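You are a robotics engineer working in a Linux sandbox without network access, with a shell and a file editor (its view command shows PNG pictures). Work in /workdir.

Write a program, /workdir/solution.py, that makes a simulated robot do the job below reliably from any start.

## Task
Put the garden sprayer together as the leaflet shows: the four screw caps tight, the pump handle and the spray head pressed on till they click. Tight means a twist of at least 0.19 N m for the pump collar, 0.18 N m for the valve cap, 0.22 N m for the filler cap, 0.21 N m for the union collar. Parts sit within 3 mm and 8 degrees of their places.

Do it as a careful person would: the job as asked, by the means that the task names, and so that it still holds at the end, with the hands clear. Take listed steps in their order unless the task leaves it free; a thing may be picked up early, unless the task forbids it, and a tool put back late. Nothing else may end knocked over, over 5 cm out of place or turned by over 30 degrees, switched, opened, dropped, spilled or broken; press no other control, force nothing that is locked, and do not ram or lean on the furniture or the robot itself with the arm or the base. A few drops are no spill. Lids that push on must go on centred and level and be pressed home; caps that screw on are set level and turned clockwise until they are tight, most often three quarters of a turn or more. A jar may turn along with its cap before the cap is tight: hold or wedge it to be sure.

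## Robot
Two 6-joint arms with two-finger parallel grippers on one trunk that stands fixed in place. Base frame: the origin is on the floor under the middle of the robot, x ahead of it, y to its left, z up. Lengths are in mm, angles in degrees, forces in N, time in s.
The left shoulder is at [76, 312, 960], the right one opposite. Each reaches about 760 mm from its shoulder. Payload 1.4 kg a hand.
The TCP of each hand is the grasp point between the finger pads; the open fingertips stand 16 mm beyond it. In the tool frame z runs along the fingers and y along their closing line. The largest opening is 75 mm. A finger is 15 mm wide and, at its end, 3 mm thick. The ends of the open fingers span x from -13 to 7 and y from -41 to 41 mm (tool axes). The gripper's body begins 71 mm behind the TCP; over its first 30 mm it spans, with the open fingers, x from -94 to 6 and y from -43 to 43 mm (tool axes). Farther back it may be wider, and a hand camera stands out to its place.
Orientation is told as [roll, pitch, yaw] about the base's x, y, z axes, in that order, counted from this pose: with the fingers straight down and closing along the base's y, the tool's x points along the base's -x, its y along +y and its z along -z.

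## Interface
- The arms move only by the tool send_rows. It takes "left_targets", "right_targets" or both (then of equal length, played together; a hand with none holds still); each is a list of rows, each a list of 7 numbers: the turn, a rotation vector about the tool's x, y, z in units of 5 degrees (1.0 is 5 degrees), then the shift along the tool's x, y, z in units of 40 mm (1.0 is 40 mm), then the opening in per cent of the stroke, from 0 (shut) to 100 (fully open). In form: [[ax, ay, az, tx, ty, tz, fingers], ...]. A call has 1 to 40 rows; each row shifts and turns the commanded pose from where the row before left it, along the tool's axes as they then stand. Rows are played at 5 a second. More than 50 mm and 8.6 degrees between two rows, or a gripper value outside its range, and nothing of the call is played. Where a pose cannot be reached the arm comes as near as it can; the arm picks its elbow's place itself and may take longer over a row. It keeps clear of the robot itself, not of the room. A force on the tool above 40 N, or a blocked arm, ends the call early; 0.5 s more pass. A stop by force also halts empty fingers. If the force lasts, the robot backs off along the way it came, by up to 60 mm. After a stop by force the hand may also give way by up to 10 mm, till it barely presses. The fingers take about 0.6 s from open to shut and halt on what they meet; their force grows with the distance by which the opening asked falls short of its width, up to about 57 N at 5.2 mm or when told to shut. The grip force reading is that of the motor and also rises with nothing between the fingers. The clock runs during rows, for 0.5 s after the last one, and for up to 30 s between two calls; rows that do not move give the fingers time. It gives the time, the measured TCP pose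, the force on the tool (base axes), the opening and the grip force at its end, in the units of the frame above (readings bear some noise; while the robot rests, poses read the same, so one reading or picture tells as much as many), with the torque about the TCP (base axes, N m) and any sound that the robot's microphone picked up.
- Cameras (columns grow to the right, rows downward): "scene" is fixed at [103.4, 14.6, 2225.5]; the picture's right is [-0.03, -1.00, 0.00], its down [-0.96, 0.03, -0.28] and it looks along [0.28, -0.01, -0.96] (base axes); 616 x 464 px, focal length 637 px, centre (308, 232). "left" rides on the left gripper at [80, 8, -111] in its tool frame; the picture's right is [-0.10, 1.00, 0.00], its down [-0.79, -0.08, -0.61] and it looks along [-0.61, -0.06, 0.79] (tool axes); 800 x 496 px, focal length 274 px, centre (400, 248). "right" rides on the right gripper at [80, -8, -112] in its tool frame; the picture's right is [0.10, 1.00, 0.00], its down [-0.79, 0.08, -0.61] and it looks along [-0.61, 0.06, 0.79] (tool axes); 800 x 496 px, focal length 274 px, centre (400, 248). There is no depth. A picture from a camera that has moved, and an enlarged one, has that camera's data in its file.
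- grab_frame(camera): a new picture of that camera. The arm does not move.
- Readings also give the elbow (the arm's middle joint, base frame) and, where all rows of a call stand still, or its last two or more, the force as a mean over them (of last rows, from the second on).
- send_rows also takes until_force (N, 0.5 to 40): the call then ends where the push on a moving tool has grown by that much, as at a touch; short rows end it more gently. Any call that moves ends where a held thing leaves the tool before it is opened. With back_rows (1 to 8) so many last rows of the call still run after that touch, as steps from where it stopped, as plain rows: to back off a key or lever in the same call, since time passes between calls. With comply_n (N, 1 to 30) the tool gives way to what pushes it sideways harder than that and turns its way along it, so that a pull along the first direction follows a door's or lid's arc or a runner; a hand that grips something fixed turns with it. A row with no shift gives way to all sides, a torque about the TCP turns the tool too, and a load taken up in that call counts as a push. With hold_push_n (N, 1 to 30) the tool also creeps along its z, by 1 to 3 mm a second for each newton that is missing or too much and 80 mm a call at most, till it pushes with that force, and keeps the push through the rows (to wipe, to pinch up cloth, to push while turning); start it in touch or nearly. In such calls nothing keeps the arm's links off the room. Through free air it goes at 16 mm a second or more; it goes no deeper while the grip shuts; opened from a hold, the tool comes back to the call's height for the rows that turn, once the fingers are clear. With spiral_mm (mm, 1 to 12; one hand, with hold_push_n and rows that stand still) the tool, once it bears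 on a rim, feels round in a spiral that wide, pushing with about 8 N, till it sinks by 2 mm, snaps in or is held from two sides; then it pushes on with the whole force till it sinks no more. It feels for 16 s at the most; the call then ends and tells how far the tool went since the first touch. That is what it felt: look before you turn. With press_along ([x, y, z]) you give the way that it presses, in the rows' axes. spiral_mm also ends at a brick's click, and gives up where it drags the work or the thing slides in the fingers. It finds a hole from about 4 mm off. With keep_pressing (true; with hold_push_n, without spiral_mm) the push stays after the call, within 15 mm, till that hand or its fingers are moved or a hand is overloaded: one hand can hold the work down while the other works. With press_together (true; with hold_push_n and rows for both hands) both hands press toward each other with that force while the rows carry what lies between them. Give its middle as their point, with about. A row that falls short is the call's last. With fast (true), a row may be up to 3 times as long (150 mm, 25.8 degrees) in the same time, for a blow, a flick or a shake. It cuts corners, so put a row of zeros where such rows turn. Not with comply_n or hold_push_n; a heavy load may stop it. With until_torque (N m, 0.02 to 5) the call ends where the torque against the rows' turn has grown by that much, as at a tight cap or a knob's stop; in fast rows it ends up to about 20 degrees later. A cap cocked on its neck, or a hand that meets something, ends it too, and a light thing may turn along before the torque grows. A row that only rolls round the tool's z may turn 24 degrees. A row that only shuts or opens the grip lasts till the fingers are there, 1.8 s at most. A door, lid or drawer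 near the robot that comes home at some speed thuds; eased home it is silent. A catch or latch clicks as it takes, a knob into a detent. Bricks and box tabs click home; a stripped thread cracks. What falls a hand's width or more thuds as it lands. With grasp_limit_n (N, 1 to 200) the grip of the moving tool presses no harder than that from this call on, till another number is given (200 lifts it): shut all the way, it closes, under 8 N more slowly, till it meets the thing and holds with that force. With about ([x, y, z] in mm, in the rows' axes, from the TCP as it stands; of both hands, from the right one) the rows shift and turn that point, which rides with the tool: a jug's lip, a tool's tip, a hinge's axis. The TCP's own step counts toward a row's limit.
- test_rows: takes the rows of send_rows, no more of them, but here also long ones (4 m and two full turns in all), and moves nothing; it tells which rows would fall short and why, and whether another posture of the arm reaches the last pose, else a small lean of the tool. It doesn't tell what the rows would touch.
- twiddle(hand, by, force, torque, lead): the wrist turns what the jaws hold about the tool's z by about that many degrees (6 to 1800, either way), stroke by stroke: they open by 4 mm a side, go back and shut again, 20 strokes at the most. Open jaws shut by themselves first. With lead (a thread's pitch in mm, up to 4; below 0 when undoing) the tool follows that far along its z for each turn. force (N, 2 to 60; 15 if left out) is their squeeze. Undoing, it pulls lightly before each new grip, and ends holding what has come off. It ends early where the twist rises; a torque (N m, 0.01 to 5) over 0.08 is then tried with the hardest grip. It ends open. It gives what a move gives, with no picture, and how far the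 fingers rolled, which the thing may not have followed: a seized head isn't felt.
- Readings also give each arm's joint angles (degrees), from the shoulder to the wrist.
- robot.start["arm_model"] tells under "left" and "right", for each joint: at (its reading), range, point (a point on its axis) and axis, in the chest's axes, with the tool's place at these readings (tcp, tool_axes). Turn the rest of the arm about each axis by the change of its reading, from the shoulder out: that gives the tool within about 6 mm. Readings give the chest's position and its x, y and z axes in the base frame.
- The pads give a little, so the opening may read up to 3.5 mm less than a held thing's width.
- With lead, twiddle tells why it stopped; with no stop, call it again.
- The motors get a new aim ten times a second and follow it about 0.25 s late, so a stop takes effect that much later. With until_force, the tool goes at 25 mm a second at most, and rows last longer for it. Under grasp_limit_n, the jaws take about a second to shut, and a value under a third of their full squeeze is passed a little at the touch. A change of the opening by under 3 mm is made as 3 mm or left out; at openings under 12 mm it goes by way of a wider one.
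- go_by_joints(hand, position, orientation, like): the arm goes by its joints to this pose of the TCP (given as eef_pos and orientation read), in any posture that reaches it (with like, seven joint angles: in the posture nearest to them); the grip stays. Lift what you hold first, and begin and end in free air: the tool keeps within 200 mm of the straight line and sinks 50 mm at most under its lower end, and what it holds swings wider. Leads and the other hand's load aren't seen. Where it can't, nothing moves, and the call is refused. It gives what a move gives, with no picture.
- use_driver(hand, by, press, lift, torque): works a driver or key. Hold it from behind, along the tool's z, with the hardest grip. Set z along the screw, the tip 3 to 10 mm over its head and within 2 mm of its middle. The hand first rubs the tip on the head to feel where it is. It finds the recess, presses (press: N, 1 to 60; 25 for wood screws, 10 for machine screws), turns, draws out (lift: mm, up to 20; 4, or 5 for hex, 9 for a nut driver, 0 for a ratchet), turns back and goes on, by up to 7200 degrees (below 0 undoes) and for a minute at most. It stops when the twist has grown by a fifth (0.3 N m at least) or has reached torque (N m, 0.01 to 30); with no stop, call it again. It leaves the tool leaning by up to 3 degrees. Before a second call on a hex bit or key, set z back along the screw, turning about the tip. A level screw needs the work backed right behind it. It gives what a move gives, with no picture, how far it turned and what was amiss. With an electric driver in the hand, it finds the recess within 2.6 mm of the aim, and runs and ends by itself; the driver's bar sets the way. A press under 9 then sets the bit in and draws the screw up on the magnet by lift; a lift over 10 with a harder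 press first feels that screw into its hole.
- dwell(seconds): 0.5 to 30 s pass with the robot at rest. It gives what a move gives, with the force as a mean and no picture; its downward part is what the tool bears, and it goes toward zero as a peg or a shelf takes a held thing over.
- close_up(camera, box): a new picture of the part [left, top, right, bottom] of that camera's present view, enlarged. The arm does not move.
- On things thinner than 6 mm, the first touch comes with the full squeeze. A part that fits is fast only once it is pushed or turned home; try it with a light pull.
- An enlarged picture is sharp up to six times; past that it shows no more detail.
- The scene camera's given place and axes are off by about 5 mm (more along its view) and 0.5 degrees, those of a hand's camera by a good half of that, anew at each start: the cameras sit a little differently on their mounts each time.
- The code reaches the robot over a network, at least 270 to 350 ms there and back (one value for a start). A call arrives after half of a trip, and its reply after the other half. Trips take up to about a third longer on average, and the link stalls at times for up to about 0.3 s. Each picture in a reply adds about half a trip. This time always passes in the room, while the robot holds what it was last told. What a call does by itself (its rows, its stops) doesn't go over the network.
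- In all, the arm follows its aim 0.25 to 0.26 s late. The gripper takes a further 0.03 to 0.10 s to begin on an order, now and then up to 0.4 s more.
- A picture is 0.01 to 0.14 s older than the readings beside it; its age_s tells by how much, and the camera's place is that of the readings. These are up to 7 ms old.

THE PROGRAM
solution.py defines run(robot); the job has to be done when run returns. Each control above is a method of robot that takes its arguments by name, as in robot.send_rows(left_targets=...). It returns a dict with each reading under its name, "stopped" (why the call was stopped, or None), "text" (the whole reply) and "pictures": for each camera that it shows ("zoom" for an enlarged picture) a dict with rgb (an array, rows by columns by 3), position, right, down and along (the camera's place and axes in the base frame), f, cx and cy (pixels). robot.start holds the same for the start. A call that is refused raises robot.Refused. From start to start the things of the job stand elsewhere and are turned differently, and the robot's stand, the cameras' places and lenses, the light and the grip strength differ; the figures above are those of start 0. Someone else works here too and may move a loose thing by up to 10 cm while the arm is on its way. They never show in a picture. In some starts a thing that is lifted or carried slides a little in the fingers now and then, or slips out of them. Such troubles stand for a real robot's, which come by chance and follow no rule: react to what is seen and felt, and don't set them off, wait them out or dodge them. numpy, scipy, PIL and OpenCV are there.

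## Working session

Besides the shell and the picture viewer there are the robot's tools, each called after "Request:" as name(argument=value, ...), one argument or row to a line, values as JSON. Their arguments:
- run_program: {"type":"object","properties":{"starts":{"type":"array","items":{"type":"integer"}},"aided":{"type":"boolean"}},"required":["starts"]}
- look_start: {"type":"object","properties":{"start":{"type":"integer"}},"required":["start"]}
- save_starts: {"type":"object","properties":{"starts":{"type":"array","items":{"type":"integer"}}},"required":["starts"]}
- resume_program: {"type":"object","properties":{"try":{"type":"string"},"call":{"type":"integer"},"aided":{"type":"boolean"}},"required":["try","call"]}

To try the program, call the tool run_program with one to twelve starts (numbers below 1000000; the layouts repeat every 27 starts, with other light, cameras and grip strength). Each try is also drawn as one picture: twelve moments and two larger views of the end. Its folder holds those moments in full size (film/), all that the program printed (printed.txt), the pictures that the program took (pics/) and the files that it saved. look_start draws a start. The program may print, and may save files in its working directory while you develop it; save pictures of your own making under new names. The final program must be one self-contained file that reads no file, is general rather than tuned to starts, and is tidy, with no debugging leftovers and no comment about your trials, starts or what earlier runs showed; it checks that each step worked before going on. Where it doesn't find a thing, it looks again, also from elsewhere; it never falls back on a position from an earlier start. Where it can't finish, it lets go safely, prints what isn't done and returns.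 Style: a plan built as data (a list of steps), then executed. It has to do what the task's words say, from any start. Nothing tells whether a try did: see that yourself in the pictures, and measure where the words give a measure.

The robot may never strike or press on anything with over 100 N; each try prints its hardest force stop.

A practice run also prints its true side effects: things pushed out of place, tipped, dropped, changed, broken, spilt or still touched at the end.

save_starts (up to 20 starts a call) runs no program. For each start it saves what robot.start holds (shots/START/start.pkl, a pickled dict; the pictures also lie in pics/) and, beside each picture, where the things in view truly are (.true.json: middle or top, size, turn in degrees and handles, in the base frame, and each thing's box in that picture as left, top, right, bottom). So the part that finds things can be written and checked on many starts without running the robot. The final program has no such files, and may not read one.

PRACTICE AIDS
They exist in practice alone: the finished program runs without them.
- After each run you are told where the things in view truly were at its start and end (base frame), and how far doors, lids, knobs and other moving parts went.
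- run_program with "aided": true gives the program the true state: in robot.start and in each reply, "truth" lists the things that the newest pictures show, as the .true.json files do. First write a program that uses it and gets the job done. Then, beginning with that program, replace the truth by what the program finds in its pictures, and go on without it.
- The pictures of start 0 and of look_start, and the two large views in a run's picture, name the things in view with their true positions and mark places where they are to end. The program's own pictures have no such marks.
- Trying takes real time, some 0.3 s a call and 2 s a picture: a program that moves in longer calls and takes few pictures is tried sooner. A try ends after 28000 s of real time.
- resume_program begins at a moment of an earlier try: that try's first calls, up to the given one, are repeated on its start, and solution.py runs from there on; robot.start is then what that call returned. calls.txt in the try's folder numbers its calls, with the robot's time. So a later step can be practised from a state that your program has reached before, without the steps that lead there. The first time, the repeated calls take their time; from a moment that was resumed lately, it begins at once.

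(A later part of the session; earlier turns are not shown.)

```bash
cd /workdir; cat src/i_find.py
```

```text
from h_cell import *

# --------------------------------------------------------------------------------------
# Finding the loose parts
# --------------------------------------------------------------------------------------

# Middle and spread of each colour, as the logarithms of red to green, blue to green and
# brightness, counted from those of the board.
TINTS = {
    "blue": ((-0.63, 1.0, -0.8), (0.35, 0.4, 9)), "green": ((-0.98, -0.4, -0.8), (0.35, 0.4, 9)),
    "red": ((1.2, 0.13, -0.7), (0.45, 0.2, 9)), "orange": ((0.6, -0.33, 0), (0.24, 0.28, 9)),
    "yellow": ((0.03, -0.8, 0), (0.15, 0.32, 0.7)), "brass": ((0.2, -0.75, -0.6), (0.22, 0.33, 1.0)),
    "black": ((-0.16, 0.28, -1.8), (0.2, 0.18, 0.75)), "white": ((-0.15, 0.2, 0.55), (0.12, 0.14, 0.6)),
    "grey": ((-0.13, 0.21, -0.35), (0.12, 0.12, 0.5)), "steel": ((-0.13, 0.2, -0.3), (0.16, 0.18, 1.1)),
}


def shades(colours):
    logs = np.log(colours + 8)
    return np.stack([logs[..., 0] - logs[..., 1], logs[..., 2] - logs[..., 1], logs.mean(-1)], -1)


def tinted(shade, colour):
    middle, spread = TINTS[colour]
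    return np.minimum(1.5 * np.exp(-0.5 * np.sum(((shade - middle) / spread) ** 2, -1)), 1).astype(np.float32)


def oddness(shade, usual):
    return 1 - np.exp(-0.5 * np.sum(((shade - usual) / (0.12, 0.12, 0.35)) ** 2, -1))


def glitter(view):
    """How far each pixel lies among edges of all directions, as on bright wire."""
    corners = cv2.cornerMinEigenVal(np.log(view.smooth(0.8).mean(2) + 25), 9)
    return corners / (corners + 0.004)


class Ground:
    """The bench's top as a grid of cells."""

    PITCH = 3.0

    def __init__(self, bench):
        xs, ys = np.arange(-243, 240, self.PITCH), np.arange(-480, 481, self.PITCH)
        self.shape = len(xs), len(ys)
        self.points = np.stack(np.meshgrid(xs, ys, [TABLE], indexing="ij"), -1).reshape(-1, 3)
        for level in (BOARD, 771.0, 779.5, 785.0, TANK_TOP - 0.5):
            below = self.points * [1, 1, 0] + UP * (level - 0.5)
            self.points[np.any([thing.distance(below, 1.0) < 0 for thing in bench], axis=0), 2] = level
        above = self.points + 4 * UP
        self.open = np.all([thing.distance(above, 3.0) > 2 for thing in bench], axis=0)

    def blur(self, values, sigma):
        grid = np.asarray(values, np.float32).reshape(*self.shape, -1)
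        return cv2.GaussianBlur(grid, (0, 0), sigma / self.PITCH).reshape(np.shape(values))

    def near(self, spot, radius):
        return np.linalg.norm(self.points[:, :2] - spot[:2], axis=1) < radius

    def under(self, part, margin):
        """The cells on which a part lies."""
        cells = self.near(part.centre, part.size + margin)
        cells[cells] = cdist(self.points[cells, :2], apply(part.pose, part.skin)[:, :2]).min(1) < margin
        return cells


class Survey:
    """What some views show of the ground, and the parts that lie on it."""

    def __init__(self, ground, things):
        self.ground, self.things, self.views, self.boards = ground, things, [], []
        self.cover = np.zeros(len(ground.points))
        self.tints = {colour: np.zeros(len(ground.points)) for colour in TINTS}

    def add(self, view):
        ground = self.ground
        points = ground.points + 4 * UP
        seen = ground.open & view.sees(points, self.things)
        pixels = view.project(points)[0]
        shade = shades(sample(view.smooth(0.8), pixels))
        board = seen & (ground.points[:, 2] == BOARD)
        if board.sum() > 300:
            self.boards.append(np.median(shade[board], 0))
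        elif self.boards:
            self.boards.append(self.boards[-1])
        else:
            return
        shade -= self.boards[-1]
        odd = np.zeros(len(points))
        for level in np.unique(ground.points[seen, 2]):
            cells = seen & (ground.points[:, 2] == level)
            usual = np.median(shade[cells], 0)
            for sigma in (60, 25):
                alike = cells * (1 - oddness(shade, usual))
                usual = ground.blur(shade * alike[:, None], sigma) / (ground.blur(alike, sigma)[:, None] + 1e-6)
            odd += cells * oddness(shade, usual)
        sight = view.eye - points
        weight = seen * np.minimum(view.f / np.linalg.norm(sight, axis=1) / 1.3, 1) * np.minimum(unit(sight)[:, 2] / 0.6, 1)
        self.cover += weight
        for colour, total in self.tints.items():
            cue = sample(glitter(view), view.project(points + 4 * UP)[0]) if colour == "steel" else odd
            total += weight * cue * tinted(shade, colour)
        view.forget()
        self.views.append(view)

    def spots(self, part, taken, count):
        """The places that look most like the part's colour and size."""
        sigma = max(5.0, part.size / 3.5)
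        signs = self.tints[COLOURS[part.name]] / (self.cover + 0.3) * ~taken
        left, spots = self.ground.blur(signs, sigma) * self.ground.open, []
        least = max(0.3 * left.max(), 0.03)
        while len(spots) < count and left.max() > least:
            spot = self.ground.points[np.argmax(left)].copy()
            for _ in range(3):
                cells = self.ground.near(spot, part.size + 5)
                spot[:2] = np.average(self.ground.points[cells, :2], 0, signs[cells] ** 2 + 1e-9)
            left[self.ground.near(self.ground.points[np.argmax(left)], 1.2 * part.size + 8)] = 0
            spots.append(spot)
        return spots

    def closely(self, part, point):
        """Whether two of the views are close ones of a part at a point."""
        return sum(view.shows(view.project(point)[0]) and view.f / np.linalg.norm(view.eye - point)
                   > 0.7 * view.size[1] / (3 * part.size + 70) for view in self.views) > 1

    def views_of(self, part, spot, middle):
        """The sharpest views of a spot, cut round a middle; they heed the edges beside the part's colour."""
        around = spot + np.array([[0, 0, 10], [8, 0, 8], [-8, 0, 8], [0, 8, 8], [0, -8, 8], [0, 0, 20]])
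        worth = [view.sees(around, self.things).mean() * view.f / np.linalg.norm(view.eye - spot) for view in self.views]
        views, colour = [], COLOURS[part.name]
        for i in [i for i in np.argsort(worth)[::-1][:4] if worth[i] > 0.5]:
            view = self.views[i].cut(middle, 1.7 * part.size + 25)
            shade = shades(view.smooth(0.8))
            view.tint = tinted(shade - self.boards[i], colour)
            if colour == "steel":
                view.tint = cv2.blur(view.tint, (7, 7)) * glitter(view) ** 2
            elif colour in ("white", "grey"):
                usual = cv2.medianBlur(cv2.resize(view.rgb, (48, 48), interpolation=cv2.INTER_AREA), 21)
                usual = shades(cv2.resize(usual, tuple(view.size)).astype(np.float32))
                view.tint *= np.sqrt(oddness(shade, usual))
            view.tint = cv2.blur(cv2.morphologyEx(view.tint, cv2.MORPH_CLOSE, np.ones((5, 5))), (3, 3))
            view.heed = 0.15 + cv2.blur(cv2.dilate(view.tint, np.ones((9, 9))), (5, 5))
            views.append(view)
        return views

    def filling(self, part, spot, views, rest, uneven):
        """Poses near a way of resting at a spot in which the part lies best within its colour."""
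        random, count = np.random.default_rng(0), 2500
        points = part.outposts - part.middle
        lean = uneven * 0.3 * random.normal(size=(count, 3)) * [1, 1, 0] * (random.random((count, 1)) < 0.7)
        turns = rot(lean) @ rot(np.outer(random.uniform(0, 2 * np.pi, count), UP)) @ rest
        middles = spot + (3 + part.size / 4) * random.normal(size=(count, 3)) * [1, 1, 0]
        middles[:, 2] = (random.choice(self.ground.points[self.ground.near(spot, part.size), 2], count)
                         - (turns[:, 2] @ points.T).min(1))
        for keep, jitter in ((120, 1.0), (40, 0.5), (40, 0.0)):
            placed = points @ np.swapaxes(turns, 1, 2) + middles[:, None]
            scores = sum(np.mean(np.where(view.shows(pixels), sample(view.tint, pixels), 0.4), 1)
                         for view in views for pixels in [view.project(placed)[0]])
            best = np.argsort(-scores)[:keep]
            if jitter:
                best, noise = np.repeat(best, 1600 // keep), jitter * random.normal(size=(2, 1600 // keep * keep, 3))
                turns = rot(noise[0] * [0.07 * uneven, 0.07 * uneven, 0.1]) @ turns[best]
                middles = middles[best] + noise[1] * [2, 2, 1.5 * uneven]
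        return [(scores[i] / len(views), pose(middles[i] - turns[i] @ part.middle, turns[i])) for i in best]

    def guesses(self, part, spot, views, uneven):
        """The likeliest poses, unlike each other, in which the part can rest near a spot."""
        def unlike(found, count, apart):
            kept, used = [], 2 if part.round else slice(3)
            for score, place in sorted(found, key=lambda f: -f[0]):
                if all(np.linalg.norm(place[:3, used] - other[:3, used]) > apart for _, other in kept):
                    kept.append((score, place))
            return kept[:count]

        span = np.arange(-2, 3) * 1.5
        shifts = np.array([pose([x, y, z]) for x in span for y in span for z in span[1:4]])
        found = []
        for rest in part.rests:
            for filled, place in unlike(self.filling(part, spot, views, rest, uneven), 4, 0.2):
                lying = part.round and abs(place[2, 2]) < 0.6
                for part.pose in [place] + ([turned(place, np.pi * UP, apply(place, part.middle))] if lying else []):
                    edges = [Edges(view, part, (), 5, 60) for view in views]
                    scores = sum(likeness(e.view, [e], shifts, 2.5) for e in edges if len(e)) + np.zeros(len(shifts))
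                    found.append((filled + 2 * scores.max() / len(views), shifts[np.argmax(scores)] @ part.pose))
        return [place for _, place in unlike(found, 5, 0.3)]

    def judge(self, part, place, views, rough):
        """Fits a part from a pose near its own, and weighs what the views show of it."""
        part.pose, eyes = place, [view.pose for view in views]
        Fit(views, [part], [([part], twists(part.centre, 2, 6 if rough else 3))], (4, 2), self.things, 5)
        cameras = [([view], twists(view.eye, 0.4, 0.05)) for view in views]
        fit = Fit(views, [part], [([part], twists(part.centre, 1.5, 2))] + cameras, (1.5,), self.things, 5)
        skin, colours = apply(part.pose, part.outposts), [np.zeros(1)]
        for view, before in zip(views, eyes):
            colours.append(sample(view.tint, view.project(skin)[0])[view.sees(skin, self.things)])
            view.pose = before
        colour = float(np.concatenate(colours).mean())
        evidence = sum(np.sum((hits - part.crispness + 0.1) * g.depth / g.view.f) for g, hits in zip(fit.groups, fit.hits))
        sharp = [unit(part.centre - view.eye) for view in views if fit.support(view=view)[1] > 15
                 and part.size * view.f / np.linalg.norm(part.centre - view.eye) > 21]
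        parallax = max((angle_between(a, b) for a in sharp for b in sharp), default=0)
        return Finding(part, part.pose, evidence * colour ** 2, fit.support()[0] - part.crispness, colour, parallax)

    def findings(self, part, expected, spots):
        """What speaks for the part being in the expected poses or, failing that, at the spots."""
        findings = []
        for place in expected:
            middle, top = apply(place, part.middle), apply(place, part.outposts)[:, 2].max()
            views = self.views_of(part, np.array([*middle[:2], top - 8]), middle)
            findings += [self.judge(part, place, views, True)] if views else []
        for spot in spots:
            if any(finding.sure for finding in findings):
                break
            views = self.views_of(part, spot, spot + UP * part.size / 2)
            uneven = np.ptp(self.ground.points[self.ground.near(spot, part.size + 4), 2]) > 1
            for place in self.guesses(part, spot, views, uneven) if views else ():
                findings.append(self.judge(part, place, views, uneven))
        return findings


class Finding(namedtuple("Finding", "part pose evidence surplus colour parallax")):
    """A pose that a part may have. The surplus is the share of its outline seen beyond what is needed."""

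    @property
    def fair(self):
        return self.surplus > 0.06 and self.colour > 0.33 and self.evidence > 0 and self.parallax > 12

    @property
    def sure(self):
        return self.surplus > 0.26 and self.colour > 0.45 and self.parallax > 20


class Finder:
    """Looks for the lost parts with the hands' cameras."""

    def __init__(self, cell):
        self.cell, self.ground = cell, Ground(cell.bench)

    def lost(self):
        return [part for part in self.cell.parts.values() if part.state == "lost"]

    def search(self, wanted, views=()):
        """While parts are missing, the arms keep well above the bench."""
        before = {part: part.centre for part in wanted if part.placed}
        for arm in self.cell.arms:
            self.cell.park(arm)
        self.cell.wary = True
        try:
            self.look_for(wanted, views)
        finally:
            self.cell.wary = False
        for part, centre in before.items():
            part.trusted = np.linalg.norm(part.centre - centre) < 3

    def expected(self, part):
        """Where a part was last, and where it may have been put."""
        places = [part.pose] * part.placed + [pose(STANDS[name]) for name in STANDS if name == part.name]
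        return places + [pose(part.home[:3, 3], rot(swing(part.axis, UP)) @ part.pose[:3, :3])] * bool(part.placed and part.near_home())

    def look_for(self, wanted, views):
        """Looks first where the wanted parts were last, then round there, then all over the bench."""
        cell, ground = self.cell, self.ground
        survey, inspected = Survey(ground, cell.things()), []
        for view in views:
            survey.add(view)
        last = {part: self.expected(part) for part in self.lost()}
        for part in (part for part in wanted if part.placed):
            spot = ground.points[np.argmin(np.linalg.norm((ground.points - part.centre)[:, :2], axis=1))]
            self.inspect(survey, part, apply(part.home, UP * part.height) if part.near_home() else spot + UP * min(part.size / 2, 15))
        self.accept(survey, last, 0, inspected)
        x, y, _ = ground.points.T
        bench = (x < 185) & (np.abs(y) < 410)
        around = np.any([ground.near(part.centre, 135) if part.placed else bench for part in wanted], axis=0)
        for region, cover in ((around, 1.3), (bench, 1.3), (ground.open, 2.6)):
            if all(part.state != "lost" for part in wanted):
                return
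            self.sweep(survey, region * np.maximum(cover - survey.cover, 0), cover)
            self.accept(survey, last, 3, inspected)
            for part in wanted * 3:
                spots = survey.spots(part, self.taken(inspected, part), 1) if part.state == "lost" else []
                for spot in spots:
                    self.inspect(survey, part, spot + UP * min(part.size / 2, 15))
                    inspected.append((part, spot))
                    self.accept(survey, last, 0, inspected)

    def scan(self, survey, target, field, earlier):
        arm = self.cell.arms[int(target[1] < 0)]
        for arm in (arm, self.cell.other(arm)):
            try:
                return survey.add(self.cell.scan(arm, target, field, earlier))
            except Trouble as trouble:
                log("scan", trouble)  #D
                self.cell.park(arm)

    def sweep(self, survey, need, cover):
        """Takes views of the ground where it has been seen least."""
        need = need * self.ground.open
        for _ in range(10):
            lack = self.ground.blur(np.minimum(need, np.maximum(cover - survey.cover, 0)), 35)
            target = self.ground.points[np.argmax(lack * self.ground.open)]
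            if lack.max() < 0.12:
                return
            log("sweep", target, lack.max())  #D
            earlier = [view for view in survey.views if view.sees(target[None] + 9 * UP, survey.things)[0]]
            self.scan(survey, target + 12 * UP, 320, earlier)
            need = need * np.where(self.ground.near(target, 70), 0.4, 1)

    def inspect(self, survey, part, target):
        """Takes two close views of a place."""
        log("inspect", part.name, target)  #D
        first = len(survey.views)
        for _ in range(2):
            self.scan(survey, target, 3 * part.size + 70, survey.views[first:])

    def taken(self, inspected=(), part=None):
        """The cells on which known parts lie, or where a part has been looked for in vain."""
        cells = [self.ground.under(p, 7) for p in self.cell.parts.values() if p.state == "loose"]
        cells += [self.ground.near(spot, part.size + 8) for p, spot in inspected if p is part]
        return np.any(cells + [~self.ground.open], axis=0)

    def accept(self, survey, last, count, inspected):
        """Takes the best findings for true, while they are sure or have been seen from near."""
        while True:
            findings, taken, before = [], self.taken(), len(self.lost())
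            for part in self.lost():
                place = part.pose
                spots = [spot for p, spot in inspected[-1:] if COLOURS[p.name] == COLOURS[part.name]]
                findings += survey.findings(part, last[part], spots + survey.spots(part, taken, count))
                part.pose = place
            claimed = []
            for finding in sorted(findings, key=lambda f: -f.evidence):
                part, centre = finding.part, apply(finding.pose, finding.part.middle)
                rivals = [other for other in claimed if other[0] is part or np.linalg.norm(other[1] - centre) < 15]
                claimed += [] if rivals else [(part, centre)]
                closely = survey.closely(part, centre)
                if not rivals: log("  finding", part.name, centre, angle_between(finding.pose[:3, 2], UP), np.array(finding[2:]), closely)  #D
                if not rivals and (finding.sure or finding.fair and closely) and not self.clashes(part, finding.pose):
                    part.pose, part.state, part.placed = self.settled(part, finding.pose), "loose", True
                    survey.things.append(part)
            if len(self.lost()) in (0, before):
                return

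    def clashes(self, part, place):
        """Whether a part in this pose would lie deep inside another or under the table."""
        skin = apply(place, part.skin)
        return skin[:, 2].min() < TABLE - 4 or any(
            np.mean(other.distance(skin, 3.0) < 1.5) > 0.3 for other in self.cell.parts.values() if other.state == "loose")

    def settled(self, part, place):
        """A pose as found, made to lie on the ground where that is level."""
        part.pose = place
        if part.reversible and part.axis[2] < 0:
            part.pose = part.reversed(place)
        levels = self.ground.points[self.ground.under(part, 3), 2]
        if len(levels) and np.ptp(levels) < 1 and part.round:
            for rest in part.rests:
                wanted = unit(part.axis * [1, 1, 0]) * np.sqrt(max(1 - rest[2, 2] ** 2, 0)) + UP * rest[2, 2]
                laid = part.laid(rot(swing(part.axis, wanted)) @ part.pose[:3, :3], np.array([*part.centre[:2], levels[0]]))
                if angle_between(part.axis, wanted) < 7 and abs(apply(laid, part.middle)[2] - part.centre[2]) < 3:
                    return laid
        return part.pose
```

```bash
cd /workdir; cat src/j_grasp.py src/hooks.py dev/drv.py
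```

```text
from i_find import *
from functools import cached_property, lru_cache

# --------------------------------------------------------------------------------------
# Choosing grasps
# --------------------------------------------------------------------------------------

# The cylinders by which a part may be held: radius, lower and upper end.
GRIPS = {
    "sieve": [(17.1, 34.3, 43), (13.1, 2, 34)], "seal": [(20.3, 0, 12)], "pin": [(3, 6, 47)],
    "dip tube": [(11, 86.8, 99), (5, 20, 84)], "spring": [(6.2, 0, 19.7)],
    "barrel": [(22.9, 84.2, 92.8), (16.2, 2.2, 84)], "riser": [(5.5, 14, 61)], "rod": [(4.9, 95, 139), (4.9, 12, 95)],
    "bush": [(18.9, 8.3, 17)], "filler cap": [(21.95, 0, 22.7)], "valve cap": [(15.9, 0, 25)],
    "union collar": [(16.45, 0, 31.4)], "pump collar": [(28.85, 0, 41.8)], "handle": [(21.95, 19.1, 26.1)],
    "head": [(13, 0, 39)],
}
NOZZLE_GRIP = (6.05, 15, 50)
TILTS = (-90, -75, -60, -45, -30, -15, 0, 10, 20, 28, 35, 42, 50, 60, 70, 80, 90)
YAWS = np.arange(0, 360, 10.0)


def spun(degrees):
    """Turns about z, as an array of poses."""
    poses = np.tile(np.eye(4), (np.size(degrees), 1, 1))
    poses[:, :3, :3] = rot(np.outer(np.radians(degrees), UP))
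    return poses


def pose_shifts(shifts):
    """What must be added to poses to shift them."""
    added = np.zeros(np.shape(shifts)[:-1] + (4, 4))
    added[..., :3, 3] = shifts
    return added


def placed_balls(balls, tools):
    """The centres of balls that ride on each of the tools."""
    return balls[:, :3] @ np.swapaxes(tools[:, :3, :3], 1, 2) + tools[:, None, :3, 3]


class Grasp:
    """Poses of the tool on a part that differ only by their turn round the cylinder that is held."""

    def __init__(self, part, zone, cylinder, tilt, height, depth):
        radius, low, high = cylinder
        axes = tool_axes(0, tilt)
        self.part, self.zone, self.first = part, zone, pose(UP * height - depth * axes[:, 2], axes)
        self.width, self.point = 2 * radius, apply(zone, UP * height)
        self.lean = angle_between(self.zone[:3, :3] @ axes[:, 2], -UP) if zone[2, 2] > 0.9 else 180.0
        line = np.arange(low, high, 0.5) - height
        x, z = line * axes[2, 0], depth + line * axes[2, 2]
        pad = (z < 15) & (z > -12) & (x < 7) & (x > np.minimum(z - 21, -6))
        self.touch = 0.5 * pad.sum()
        self.cost = 6 / max(min(self.touch, 16), 0.1) + abs(tilt - 28) / 100 + (depth - 8) / 20
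        self.label = (zone[2, 2].round(), radius, tilt, round(height, 1), depth, self.touch)  #D

    @cached_property
    def tools(self):
        return self.zone @ spun(YAWS) @ self.first

    @cached_property
    def fits(self):
        """For each turn, whether the shut hand meets nothing else of the part."""
        balls = hand_balls(self.width)
        centres = placed_balls(balls, self.tools[:1] if self.part.round else self.tools)
        rooms = self.part.distance(apply(self.part.pose, centres.reshape(-1, 3)), np.tile(balls[:, 3], len(centres)))
        return np.resize((rooms.reshape(len(centres), -1) - balls[:, 3]).min(1) > -0.5, len(YAWS))


@lru_cache(maxsize=None)
def grasps_of(part):
    zones = [(np.eye(4), cylinder) for cylinder in GRIPS[part.name]] + [(NOZZLE_PLACE, NOZZLE_GRIP)] * (not part.round)
    if not part.reversible:
        zones += [(zone @ pose(UP * (low + high), np.diag([1.0, -1, -1])), (radius, low, high))
                  for zone, (radius, low, high) in zones]
    grasps = []
    for zone, (radius, low, high) in zones:
        heights = high + np.array([5, 3.5, 2, 0, -2, -4, -7, -11, -16, -24, -32])
        grasps += [Grasp(part, zone, (radius, low, high), tilt, height, depth) for tilt in TILTS
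                   for height in heights[heights > low + 2]
                   for depth in ((8, 11, 13.5, 16) if abs(tilt) >= 45 and radius < 14 else (8,))]
    return sorted((grasp for grasp in grasps if grasp.touch >= 4.5), key=lambda grasp: grasp.cost)


# How an arm takes a part or leaves it: the way back leads to free air, and the hand has room to
# turn clockwise by the sweep.
Stop = namedtuple("Stop", "cost arm site tool opening back sweep")


def cheapest(stops):
    return min(filter(None, stops), key=lambda stop: stop.cost, default=None)


class Site:
    """A pose in which a part rests, and from which it can be lifted straight up by the rise."""

    def __init__(self, cell, part, place, rise, cost=0.0):
        self.cell, self.part, self.place, self.rise, self.cost, self.known = cell, part, place, rise, cost, {}

    def stops(self, arm, grasp):
        """The Stop, or None, for each turn of a grasp."""
        if (arm, grasp) not in self.known:
            before, self.part.pose = self.part.pose, self.place
            self.known[arm, grasp] = self.find_stops(arm, grasp)
            self.part.pose = before
        return self.known[arm, grasp]

    def room(self, arm, tools, shift, opening, without=()):
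        postures, slack = arm.postures(tools + pose_shifts(shift))
        return np.where(slack > 3, self.cell.clearance(arm, postures, opening, None, without, True, 14.0), -1)

    def dimness(self, arm, tools, point):
        """How far other things come into the hand camera's line of sight to a point, from 0 to 1."""
        eyes = (tools @ arm.mount)[:, None, :3, 3]
        line = (eyes + np.linspace(0.2, 0.8, 8)[:, None] * (point - eyes)).reshape(-1, 3)
        rooms = np.min([thing.distance(line, 10.0) for thing in self.cell.things(self.part)], axis=0)
        return np.clip(1 - rooms.reshape(len(tools), -1).min(1) / 10, 0, 1)

    def find_stops(self, arm, grasp):
        tools, stops, balls = self.place @ grasp.tools, [None] * len(YAWS), hand_balls(grasp.width)
        centres = placed_balls(balls, tools)
        floor = np.where((centres[..., 0] > BOARD_X[0]) & (np.abs(centres[..., 1]) < BOARD_Y[1]), BOARD, TABLE)
        left = (tools[:, 2, 2] < 0.3) & ((centres[..., 2] - balls[:, 3] - floor).min(1) > 1)
        if not left.any():
            return stops
        postures, slack = arm.postures(tools)
        slack = np.minimum(slack, arm.postures(shifted(tools, UP * self.rise))[1])
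        left &= slack > 7
        rooms, own = np.zeros(len(tools)), [self.part]
        if left.any():
            rooms[left] = self.room(arm, tools[left], np.zeros(3), grasp.width, own)
        if not (rooms > 1).any():
            return stops
        rooms, dimness = rooms * grasp.fits, self.dimness(arm, tools, apply(self.place, grasp.point))
        for play in (6.0, 3.5):
            opening, near = min(grasp.width + 2 * play, STROKE), rooms * [stop is None for stop in stops]
            for share, without in ((0, ()), (0.4, own), (1, own)):
                left = near > 1
                if left.any():
                    near[left] = np.minimum(near[left], self.room(arm, tools[left], UP * self.rise * share, opening, without))
            for lift in (0.6, 0.0, 10.0):
                backs, least = 45 * unit(lift * UP - tools[:, :3, 2]), near * [stop is None for stop in stops]
                for share in (0.12, 0.3, 0.5, 0.75, 1):
                    left, far = least > 1, np.zeros(len(tools))
                    if left.any():
                        far[left] = self.room(arm, tools[left], backs[left] * share, opening)
                    least = np.minimum(least, far)
                for i in np.nonzero((least > 1) & (far > 3))[0]:
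                    cost = (0.8 / min(least[i], 4) + 3 / min(slack[i], 25) + 1 / min(far[i], 12) + 0.6 / play
                            + max(75 - postures[i, 2], 0) / 70 + abs(postures[i, 4]) / 300 + abs(postures[i, 5]) / 600)
                    stops[i] = Stop(cost + 0.6 * dimness[i] + self.cost, arm, self, tools[i], opening, backs[i], 0.0)
        return stops


def strokes(stops):
    """Stops from which the hand can go on clockwise through the stops of the next turns."""
    for first, stop in enumerate(stops):
        run = []
        while len(run) < 13 and stops[first - len(run)]:
            run.append(stops[first - len(run)])
            if len(run) > 3:
                cost = np.mean([s.cost for s in run]) / 2 + max(s.cost for s in run) / 2 + 4 / (len(run) - 1)
                yield stop._replace(cost=cost, opening=min(s.opening for s in run), sweep=YAWS[len(run) - 1])


class Planner:
    """Its plans are a grasp and a stop at each of some sites."""

    LEAST_COST = 0.55

    def __init__(self, cell, ground):
        self.cell, self.ground = cell, ground

    def best(self, part, routes, most_lean=180.0, stroking=False):
        """The best plan that leads through the sites of one of the routes, or None.

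        The most lean is that of the tool from the part's axis.
        """
        best = np.inf, None
        for grasp in grasps_of(part):
            for arm, sites in ((arm, sites) for sites in routes for arm in self.cell.arms):
                if (grasp.cost + sum(self.LEAST_COST + site.cost for site in sites) > best[0]
                        or grasp.lean > most_lean or not all(any(s.stops(arm, grasp)) for s in sites)):
                    continue
                stops = [site.stops(arm, grasp) for site in sites]
                stops = [strokes(stops[0])] if stroking else stops
                for choice in [list(map(cheapest, stops))] if part.round else zip(*stops):
                    cost = grasp.cost + sum(stop.cost for stop in choice) if all(choice) else np.inf
                    if cost < best[0]:
                        best = cost, (grasp, *choice)
        return best[1]

    def starts(self, part):
        """The sites that stand for a loose part's pose."""
        for rise in (28, 45, 60, 80, 105):
            skin = apply(part.pose, part.skin) + UP * (rise - 10)
            if all(thing.distance(skin, 3.0).min() > 2 for thing in self.cell.things(part)):
                break
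        places = [part.pose] + [part.reversed(part.pose)] * part.reversible
        return [Site(self.cell, part, place, rise) for place in places]

    def rests(self, part, turns=None, lift=0.0):
        """Sites at which a part can be laid down, upright or on its side, at the board's most open spots."""
        points = self.ground.points[::7]
        x, y, z = points.T
        points = points[(z == BOARD) & (x > BOARD_X[0] + 50) & (x < -40) & (np.abs(y) < BOARD_Y[1] - 50)]
        rooms = np.min([thing.distance(points + 9 * UP, 90.0) for thing in self.cell.things(part)
                        if thing.name not in ("board", "table")], axis=0)
        spots = [points[np.argmax(rooms * (side * points[:, 1] > 60))] for side in (1, -1)]
        sites = []
        for rest in turns or [turn for turn in part.rests if -0.2 < turn[2, 2] < 0.5 or turn[2, 2] > 0.99]:
            headings = YAWS[:1] if part.round and abs(rest[2, 2]) > 0.99 else YAWS[::3]
            sites += [Site(self.cell, part, part.laid(turn[:3, :3] @ rest, spot + UP * lift), 28)
                      for spot in spots for turn in spun(headings)]
        return [site for site in sites if all(
            thing.distance(apply(site.place, part.outposts) + 4 * UP, 3.0).min() > 2 for thing in self.cell.things(part))]

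    def put_down(self, arm):
        """A stop at which an arm can let go of what it holds, on the board or as near above it as may be."""
        part, grasp = arm.load, arm.grasp
        held = int(np.argmin([gap(tool, inv(arm.in_hand))[1] for tool in grasp.tools]))
        for lift in (0, 12, 30, 60):
            for site in self.rests(part, None, lift) + self.rests(part, part.rests + [part.pose[:3, :3]], lift):
                stops = site.stops(arm, grasp)
                stop = cheapest(stops) if part.round else stops[held]
                if stop:
                    return stop
        raise Trouble(f"there is no place for the {part.name}")

    def staging(self, part, starts, goals):
        """A plan that lays a part down so that it can be taken to a goal or, failing that, otherwise."""
        stray = []
        for rest in self.rests(part):
            plan = self.best(part, [(start, rest) for start in starts])
            if plan and self.best(part, [(goal, rest) for goal in goals]):
                return plan
            stray += [plan] * bool(plan)
        return stray[self.cell.random.integers(len(stray))] if stray else None
"""Development only: logging and overlays."""
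import time, numpy as np, cv2, os
np.set_printoptions(precision=2, suppress=True, linewidth=220, legacy='1.25')
S=dict(t0=time.time(),n=0,calls=0,f=None,draw=True,data=[],hook=lambda *a:None)
def log(*a):
    if S['f'] is None: S['f']=open('log.txt','a')
    print('[%4.0f %3.0f c%d]'%(time.time()-S['t0'],time.process_time(),S['calls']),*[round(x,2) if isinstance(x,float) else x for x in a],file=S['f'],flush=True)
def draw(fit,tag=''):
    if not S['draw']: return
    ims=[]
    for v in fit.views:
        im=(255*(v.rgb/255.)**.75).astype('u1')
        for g,h in zip(fit.groups,fit.hits):
            if g.view is v:
                for p,k in zip(g.pixels.astype(int),h): im[max(p[1]-1,0):p[1]+1,max(p[0]-1,0):p[0]+1]=(0,255,0) if k else (255,0,255)
        ims.append(cv2.resize(im,(800,496)))
    ims+=[0*ims[0]]*(len(ims)%2 if len(ims)>1 else 0)
    im=ims[0] if len(ims)==1 else np.vstack([np.hstack(ims[i:i+2]) for i in range(0,len(ims),2)])
    os.makedirs('dbg',exist_ok=True);S['n']+=1
    cv2.imwrite('dbg/%03d.jpg'%S['n'],im[...,::-1],[cv2.IMWRITE_JPEG_QUALITY,88]);log('  pic',S['n'],tag)
class Counted:
    def __init__(s,r): s.r=r;s.start=r.start;s.Refused=r.Refused
    def __getattr__(s,n):
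        f=getattr(s.r,n)
        def g(**k):
            S['calls']+=1;r=f(**k);S['last']=r
            odd=[l for l in r.get('text','').split('\n') if l and not l.startswith(('left_','right_','time_s','chest','left joints allow','stops so far','right joints allow'))]
            if odd and n not in('close_up','grab_frame'): log('  TEXT',' | '.join(odd)[:400])
            return r
        return g
    def __getstate__(s): return {}
    def __setstate__(s,d): pass
import sys,pickle; sys.path.insert(0,'/workdir/src')
from m_plan import *
import m_plan,hooks
NAME={'sieve':'filler sieve','seal':'neck seal','pin':'valve pin','spring':'valve spring','barrel':'pump barrel','riser':'brass riser','rod':'piston rod','bush':'guide bush','handle':'pump handle','head':'spray head'}
def hook(h,step):
    k=PLAN.index(step);log('STEP',k,step)
    if hooks.S.get('save'): pickle.dump(h,open(f'state_c{hooks.S["calls"]}.pkl','wb'))
    if k>hooks.S.get('until',99): raise SystemExit
hooks.S['hook']=hook
def load(robot,run,calls):
    import glob
    h=pickle.load(open(glob.glob(f'/workdir/runs/{run}*/state_c{calls}.pkl')[0],'rb'));hooks.S['calls']=calls
    for a in h.cell.arms: a.robot=robot
    h.cell.knocks=0
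    return h
def go(robot,draw=False,until=99,resume=None):
    robot=hooks.Counted(robot);hooks.S.update(draw=draw,save=True,until=until)
    try:
        if resume:
            h=load(robot,*resume);carry_out(h);[h.cell.park(a) for a in h.cell.arms];print([str(s) for s in left_to_do(h)])
        else: m_plan.run(robot)
    except SystemExit: pass
    log('END')
```

```bash
cd /workdir; cat src/f_shapes.py
```

```text
from e_calib import *

# --------------------------------------------------------------------------------------
# The bench, in its own frame
# --------------------------------------------------------------------------------------

TABLE, BOARD, TANK_TOP = 750.0, 762.0, 837.7
BOARD_X, BOARD_Y = (-214.6, 300.0), (-319.7, 319.7)
NECKS = {"pump": (0.0, 0.0), "valve": (42.0, 76.0), "filler": (-30.0, 76.0), "union": (0.0, -76.0)}
STANDS = {"rod": (60.0, 195.0, BOARD), "barrel": (60.0, 265.0, BOARD), "dip tube": (60.0, -190.0, BOARD)}


def block(xs, ys, zs, rounding=0.0):
    return Hull(box(xs, ys, zs, rounding))


def post(x, y, radius, low, high):
    return Lathe([(0, low), (radius, low), (radius, high), (0, high)], pose([x, y, 0]))


def bored_block(xs, ys, top, holes):
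    """A block on the board that stands for one with holes, given as (x, y, radius)."""
    rims = [[(x + r * np.cos(a), y + r * np.sin(a), top) for a in (turn, turn + np.pi / 8)]
            for x, y, r in holes for turn in np.arange(16) * np.pi / 8]
    return [block(xs, ys, (BOARD, top)), Lines(rims, UP, CREASE)]


def neck(name, radius, top, inside):
    outline = [(inside[-1][0], 832), (radius, 832), (radius, top - 1.2), (radius - 1.2, top)]
    return Lathe(outline + [(r, top - depth) for r, depth in inside], pose([*NECKS[name], 0]))


def make_bench():
    lean = np.radians(30.0)
    sheet = pose([104.5, -0.25, 766.1], np.column_stack(
        [[0, -1, 0], [np.sin(lean), 0, np.cos(lean)], [-np.cos(lean), 0, np.sin(lean)]]))
    rows = (8.7, 95.6, 183.4, 270.5)
    frames = ([[(u, rows[0], 0), (u, rows[3], 0)] for u in (-201, -101, 201)]
              + [[(u, rows[1], 0), (u, rows[3], 0)] for u in (0, 101)]
              + [[(50.5, rows[0], 0), (50.5, rows[1], 0)]]
              + [[(-201, v, 0), (201, v, 0)] for v in rows])
    prop = [(x, y, z) for y in (-205, 205) for x, z in ((112, BOARD), (330, BOARD), (256, 1022))]
    return [
        Thing("tank", [block((-70, 70), (-105, 105), (BOARD, TANK_TOP), 9.0)]),
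        Thing("necks", [neck("pump", 23.3, 855, [(21, 0), (21, 3), (16.85, 3)]),
                        neck("valve", 11.5, 855, [(9.2, 0), (8.1, 1.1)]),
                        neck("filler", 17.5, 853, [(15, 0), (13.8, 1.2)]),
                        neck("union", 11.5, 855, [(7.05, 0), (5.55, 1.5)])]),
        Thing("leaflet", [block((-210.1, 210.1), (1.6, 301.6), (-0.5, 0)), Lines(frames, UP, PRINTED)], sheet),
        Thing("stands", bored_block((32.2, 87.8), (171, 292.7), 779.9, [(60, 195, 13.3), (60, 265, 17)])
              + [block((42.4, 77.6), (-266.8, -173.6), (BOARD, 771.5)),
                 block((47.4, 72.6), (-202.6, -177.6), (771.5, 796))]),
        Thing("cleats", [block((side * 71, side * 84.8), (-69.7, 69.7), (BOARD, 785.6)) for side in (1, -1)]
              + [block((-39.8, 39.8), (side * 106, side * 120), (BOARD, 785.6)) for side in (1, -1)]),
        Thing("pegs", [block((-165, -135), (93, 123), (BOARD, 772)),
                       post(-149.6, 58.5, 3, BOARD, 773), post(-47, -205, 3, BOARD, 773)], crisp=False),
        Thing("board", [block(BOARD_X, BOARD_Y, (TABLE, BOARD))]),
        Thing("table", [block((-400, 500), (-900, 900), (600, TABLE))], crisp=False),
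        Thing("prop", [Hull(prop)], crisp=False),
    ]


def make_surroundings(bench):
    """Room to keep out of: the robot's stand, and what lies on the tables beside the board."""
    return Thing("surroundings", [block((-400 - bench[0], 170 - bench[0]), (-900, 900), (0, 905)),
                                  block((-400, 500), (500, 900), (TABLE, 830)),
                                  block((-400, 500), (-900, -500), (TABLE, 800)),
                                  block((0, 500), (-900, -520), (TABLE, 1080))], crisp=False)


# --------------------------------------------------------------------------------------
# The sprayer's parts. Each has its origin at its foot and its z up, as it is when fitted.
# --------------------------------------------------------------------------------------


def cap_outline(radius, height, inner, hole, chamfer=1.2):
    return [(inner, 0), (radius, 0), (radius, height - chamfer), (radius - chamfer, height),
            (hole, height), (hole, height - 4), (inner, height - 4)]


OUTLINES = {
    "sieve": [(0, 0), (11.1, 0), (13.1, 2), (13.1, 34.3), (17.1, 34.3), (17.1, 43), (10.2, 43), (10.2, 4), (0, 4)],
    "seal": [(16.9, 0), (20.3, 0), (20.3, 12), (16.9, 12)],
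    "pin": [(0, 0), (7.5, 0), (7.5, 6), (3, 6), (3, 47.1), (2.1, 48), (0, 48)],
    "dip tube": [(0, 0), (4, 0), (5, 1), (5, 86.2), (11, 86.2), (11, 99), (7.6, 99), (6.4, 97.8), (6.4, 88), (0, 88)],
    "spring": [(4.3, 0), (6.2, 0), (6.2, 19.7), (4.3, 19.7)],
    "barrel": [(0, 0), (14, 0), (16.2, 2.2), (16.2, 84.2), (22.9, 84.2), (22.9, 92.8), (14.4, 92.8), (13, 91.4),
               (13, 5), (0, 5)],
    "riser": [(0, 0), (5, 0), (6, 1), (6, 10.2), (10.6, 10.2), (10.6, 13.2), (9.8, 14), (5.5, 14), (5.5, 61),
              (4.3, 62.2), (0, 62.2)],
    "rod": [(0, 0), (11.3, 0), (12.4, 1.1), (12.4, 10), (4.9, 10), (4.9, 139), (3.9, 140), (0, 140)],
    "bush": [(5.4, 0), (12.45, 0), (12.45, 8.3), (18.9, 8.3), (18.9, 17), (5.4, 17)],
    "filler cap": cap_outline(21.95, 24.1, 18.2, 0, 1.4),
    "valve cap": cap_outline(15.9, 26.1, 12.2, 3.5, 1.0),
    "union collar": cap_outline(16.45, 32.4, 12.2, 6.2, 1.0),
    "pump collar": cap_outline(28.85, 43, 24.2, 7.4),
    "handle": [(0, 18), (5.2, 18), (5.2, 1.5), (6.7, 0), (11.95, 0), (11.95, 16.8), (19.6, 16.8), (21.95, 19.1),
               (21.95, 26.1), (17.95, 30.1), (0, 30.1)],
    "head": [(0, 20), (5.8, 20), (5.8, 1.5), (7.3, 0), (13, 0), (13, 39), (10, 42.1), (0, 42.1)],
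}
NOZZLE = [(0, 8), (6.05, 8), (6.05, 50.2), (7.9, 50.2), (7.9, 61.1), (5, 64.1), (0, 64.1)]
NOZZLE_PLACE = axis_pose([0, 0, 29.1], [1, 0, 0])


COLOURS = {"sieve": "blue", "seal": "black", "pin": "red", "dip tube": "white", "spring": "steel",
           "barrel": "white", "riser": "brass", "rod": "grey", "bush": "yellow", "filler cap": "black",
           "valve cap": "red", "union collar": "green", "pump collar": "green", "handle": "black",
           "head": "orange"}


def resting_turns(points, symmetric):
    """The turns with which a body of such points lies still on a level top."""
    count = 181 if symmetric else 3000
    polar = np.linspace(0, np.pi, count) if symmetric else np.arccos(np.linspace(1, -1, count))
    bearing = np.arange(count) * (0 if symmetric else 2.39996)
    downs = np.column_stack([np.sin(polar) * np.cos(bearing), np.sin(polar) * np.sin(bearing), -np.cos(polar)])
    heights = ((points - points.mean(0)) @ downs.T).max(0)
    lowest = [down for down, height in zip(downs, heights) if height <= heights[downs @ down > 0.99].min()]
    if all(abs(down[2]) > 0.2 for down in lowest):
        lowest.append(np.array([1.0, 0, 0]))
    return [axis_pose([0, 0, 0], -down)[:3, :3].T for down in lowest]


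def spread_out(points, count):
    """Some of the points, far from each other."""
    chosen, far = [], np.full(len(points), np.inf)
    for _ in range(count):
        chosen.append(points[np.argmax(far)])
        far = np.minimum(far, np.linalg.norm(points - chosen[-1], axis=1))
    return np.array(chosen)


class Part(Thing):
    """A part of the sprayer. Its state is "lost", "loose", "held" or "fitted"."""

    def __init__(self, name):
        solids = [Lathe(OUTLINES[name])]
        self.round = name != "head"
        super().__init__(name, solids if self.round else solids + [Lathe(NOZZLE, NOZZLE_PLACE)])
        self.state, self.home, self.clear_height = "lost", None, None
        self.placed = self.known = self.trusted = self.amiss = self.clicked = self.fast = False
        self.reversible, self.soft = name in ("seal", "spring"), name == "seal"
        self.crispness = 0.35 if name == "spring" else 0.52
        self.height, self.radius = solids[0].high, solids[0].radius
        self.skin = np.concatenate([solid.surface(4.0) for solid in self.solids])
        self.middle = (self.skin.min(0) + self.skin.max(0)) / 2
        self.size = np.linalg.norm(self.skin - self.middle, axis=1).max()
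        self.rests, self.outposts = resting_turns(self.skin, self.round), spread_out(self.skin, 48)

    def lose(self):
        self.state, self.known = "lost", False

    def near_home(self):
        return np.linalg.norm((self.pose - self.home)[:2, 3]) < 25

    def laid(self, turn, spot):
        """The pose with this turn in which it lies on a level top, with its middle over a spot."""
        place = pose(spot - turn @ self.middle, turn)
        return shifted(place, UP * (spot[2] - apply(place, self.skin)[:, 2].min()))

    def reversed(self, place):
        """The pose in which it lies end for end."""
        return place @ pose(UP * self.height, np.diag([1.0, -1, -1]))

    def play(self):
        """The ways in which it may sit off its place when it is fitted."""
        return twists(self.pose[:3, 3], [0.6, 0.6, 0.3], [0.6, 0.6, 0])

    @property
    def centre(self):
        return apply(self.pose, self.middle)

    @property
    def axis(self):
        return self.pose[:3, 2]


# --------------------------------------------------------------------------------------
# The hand, in the tool's frame
# --------------------------------------------------------------------------------------

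STROKE = 75.0


def finger_section(z):
    """The back and front x of a finger at a height, and its inner and outer y from the pad."""
    back = np.interp(-z, [-16, -13, 20, 38, 50, 66], [-6, -7, -40, -62, -88, -96])
    return back, 8.0, max(0.0, -z / 25), np.interp(-z, [-16, 15, 56], [2.8, 6.5, 24.5])


def finger_balls():
    balls = []
    for z in (14.6, 11, 7, 2, -4, -11, -19, -28, -39, -52):
        back, front, inner, outer = finger_section(z)
        radius = (outer - inner) / 2
        count = 2 + int((front - back - 2 * radius) / max(4.5, 1.5 * radius))
        balls += [(x, inner + radius, z, radius) for x in np.linspace(back + radius, front - radius, count)]
    return np.array(balls + [(x, 14, -65, 11) for x in (-86, -65, -44, -23, -2)])


FINGER_BALLS = finger_balls()
PALM_BALLS = np.array([(x, y, -79, 14) for x in np.linspace(-84, -4, 5) for y in np.linspace(-31, 31, 4)]
                      + [(-44, 0, z, 32) for z in (-108, -135, -162, -188)] + [(-84, 0, -100, 22)]
                      + [(x, 0, -124, 12) for x in (0, 20, 40, 60)] + [(85, 0, -122, 25)], float)


def hand_balls(opening):
    """Balls (x, y, z, radius) that fill the hand."""
    finger = FINGER_BALLS + [0, opening / 2, 0, 0]
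    return np.vstack([finger, finger * [1, -1, 1, 1], PALM_BALLS])


def hand_solids(opening):
    def piece(side, heights):
        return Hull([(x, side * (opening / 2 + y), z) for z in heights
                     for x in finger_section(z)[:2] for y in finger_section(z)[2:]])
    return ([piece(side, heights) for side in (1, -1) for heights in ((13.5, -15), (-15, -38), (-38, -56, -72))]
            + [block((-96, 9), (-44, 44), (-90, -65)), post(-44, 0, 31, -200, -88), block((0, 100), (-18, 18), (-140, -116))])


def finger_outline(opening):
    """The fingers' edges that the hand's own camera sees against the background."""
    lines = [[(7.7, 2.15, 9.8), (8.4, 5.97, -14.2)], [(8.5, 9.23, -23.2), (9.7, 20.73, -53.2)],
             [(6.7, 0.2, 12.8), (6.7, 2.0, 12.8)]]
    if opening > 50:
        lines.append([(-8.3, -0.33, 9.8), (-45.3, 2.49, -26.2)])
    lines = np.array(lines) + [0, opening / 2, 0]
    return Thing("fingers", [Lines(np.vstack([lines, lines * [1, -1, 1]]), [1, 0, 0], OUTLINE)])
```

```bash
cd /workdir; for r in runs/0[12]*; do echo $r $(grep -c "" $r/log.txt 2>/dev/null) $(grep STEP $r/log.txt 2>/dev/null| head -1 | cut -c1-40) '...' $(tail -1 $r/log.txt 2>/dev/null| cut -c1-40); done; nproc; free -g; df -h /workdir | tail -1; du -sh runs; cat dev/ed.py dev/lg.sh dev/pic.py
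```

```text
runs/010_start54 19 ... [ 59 9 c43] calibrate left (0.1100746
runs/010_start58 28 ... [ 95 14 c62] travel right 1 12 [0.6 0
runs/010_start59 30 ... [ 97 10 c72] travel right 1 11 [2.27 0
runs/010_start64 28 ... [ 90 15 c70] travel right 1 12 [1.29 0
runs/010_start71 28 ... [ 104 15 c75] travel right 1 12 [1.4 0
runs/010_start72 28 ... [ 88 16 c75] travel right 1 12 [2.34 0
runs/010_start73 30 ... [ 90 16 c72] travel right 1 10 [2.1 0
runs/010_start75 28 ... [ 101 14 c66] travel right 1 12 [1.43 0
runs/010_start76 28 ... [ 87 9 c85] travel right 1 12 [1.48 0
runs/010_start77 29 ... [ 85 13 c58] calibrate right (0.118852
runs/010_start78 42 ... [ 129 14 c99] travel right 1 14 [0.54 0
runs/010_start80 6 ... [ 57 8 c41] travel left 1 3 [25.26 2
runs/011_start1 197 ... [ 288 31 c221] sight (0.5540540540540
runs/012_start1 ...
runs/013_start1 287 ... [ 406 60 c304] SAVED rod
runs/014_start1 40 ... [ 98 6 c100] TRUTH seal [-119. 226
runs/015_start1 355 ... [ 576 68 c396] SAVED bush
runs/016_start1 135 ... [ 588 13 c541] SAVED s6
runs/017_start1 67 ... [ 412 5 c631] SAVED s7
runs/018_start1 72 ... [ 252 15 c677] sight (0.9172413793103
runs/019_start1 217 ... [ 548 50 c893] travel left 1 4 [11.16
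runs/020_start1 30 ... [ 28 0 c50] travel right 1 6 [0.91 0.
runs/021_start1 319 ... [ 985 62 c945] sight (0.4274809160305
runs/022_start5 ...
runs/023_start54 32 ... [ 59 12 c32] travel right 1 12 [0.69 0
runs/023_start58 32 ... [ 56 11 c32] travel right 1 12 [2.45 0
runs/023_start59 32 ... [ 46 6 c32] travel right 1 10 [0.8 0
runs/023_start64 32 ... [ 59 11 c32] travel right 1 15 [2.78 0
runs/023_start71 32 ... [ 60 11 c32] travel right 1 10 [1.55 0
runs/023_start72 32 ... [ 60 12 c33] travel right 1 13 [1.5 0
runs/023_start73 32 ... [ 60 11 c32] travel right 1 15 [1.02 0
runs/023_start75 32 ... [ 60 11 c32] travel right 1 15 [2.17 0
runs/023_start76 32 ... [ 48 6 c32] travel right 1 15 [2.09 0
runs/023_start77 32 ... [ 59 12 c32] travel right 1 15 [2.15 0
runs/023_start78 32 ... [ 47 6 c32] travel right 1 11 [0.92 0
runs/023_start80 46 ... [ 81 14 c46] travel right 1 16 [1.08 0
runs/024_start2 2204 [ 137 62 c99] STEP 0 fit the sieve ... [2371 562 c1568] END
runs/025_start2 441 [ 582 1 c544] STEP 12 screw the valve ... [1646 99 c981] END
runs/026_start2 563 [ 804 1 c874] STEP 17 fit the head ... [1880 488 c1293] END
runs/027_start2 61 [ 1 0 c874] STEP 17 fit the head ... [ 170 20 c925] END
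runs/028_start2 29 ... [ 93 5 c915] sight (0.4736842105263
runs/029_start2 57 ... [ 74 3 c930] measure head (0.921182
2
               total        used        free      shared  buff/cache   available
Mem:               3           0           3           0           0           3
Swap:              0           0           0
/dev/vda        252G  5.7G   76G   7% /
3.6G	runs
def sub(f,a,b,n=1):
    f='/workdir/'+f;s=open(f).read(); assert a in s,(f,a); open(f,'w').write(s.replace(a,b,n))
def cut(f,a,b,new):
    f='/workdir/'+f;s=open(f).read();i=s.index(a);j=s.index(b,i) if b else len(s);open(f,'w').write(s[:i]+new+s[j:])
#!/bin/bash
# lg.sh RUN [from-pattern] [width] [exclude]
f=$(ls -d /workdir/runs/$1*/log.txt | head -1)
grep -v "travel.*\(None\|False\)$\|calibrate\|fingers (\|approach\|orient\|gripped${4:+\\|$4}" $f | sed -E 's/([0-9]\.[0-9]{2})[0-9]+/\1/g; s/^\[ *[0-9]+ +[0-9]+ (c[0-9]+)\]/\1/; s/ +/ /g; s/\[ /[/g' | awk '/ pic [0-9]+ *$/{p=$3;next}{print $0 (p?" #" p:"");p=""}' | sed -n "/${2:-.}/,\$p" | cut -c1-${3:-160}
import sys,cv2,glob,numpy as np
d=glob.glob('/workdir/runs/%s*/dbg'%sys.argv[1])[0];ims=[cv2.imread('%s/%03d.jpg'%(d,int(n))) for n in sys.argv[2:]]
ims=[cv2.resize(i,None,fx=.7,fy=.7,interpolation=cv2.INTER_AREA) for i in ims];tiles=[]
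for i in ims: tiles+=[i[:,k:k+560] for k in range(0,i.shape[1],560)]
tiles+=[0*tiles[0]]*(len(tiles)%2)
cv2.imwrite('/tmp/a.jpg',np.vstack([np.hstack(tiles[i:i+2]) for i in range(0,len(tiles),2)]),[1,88])
```

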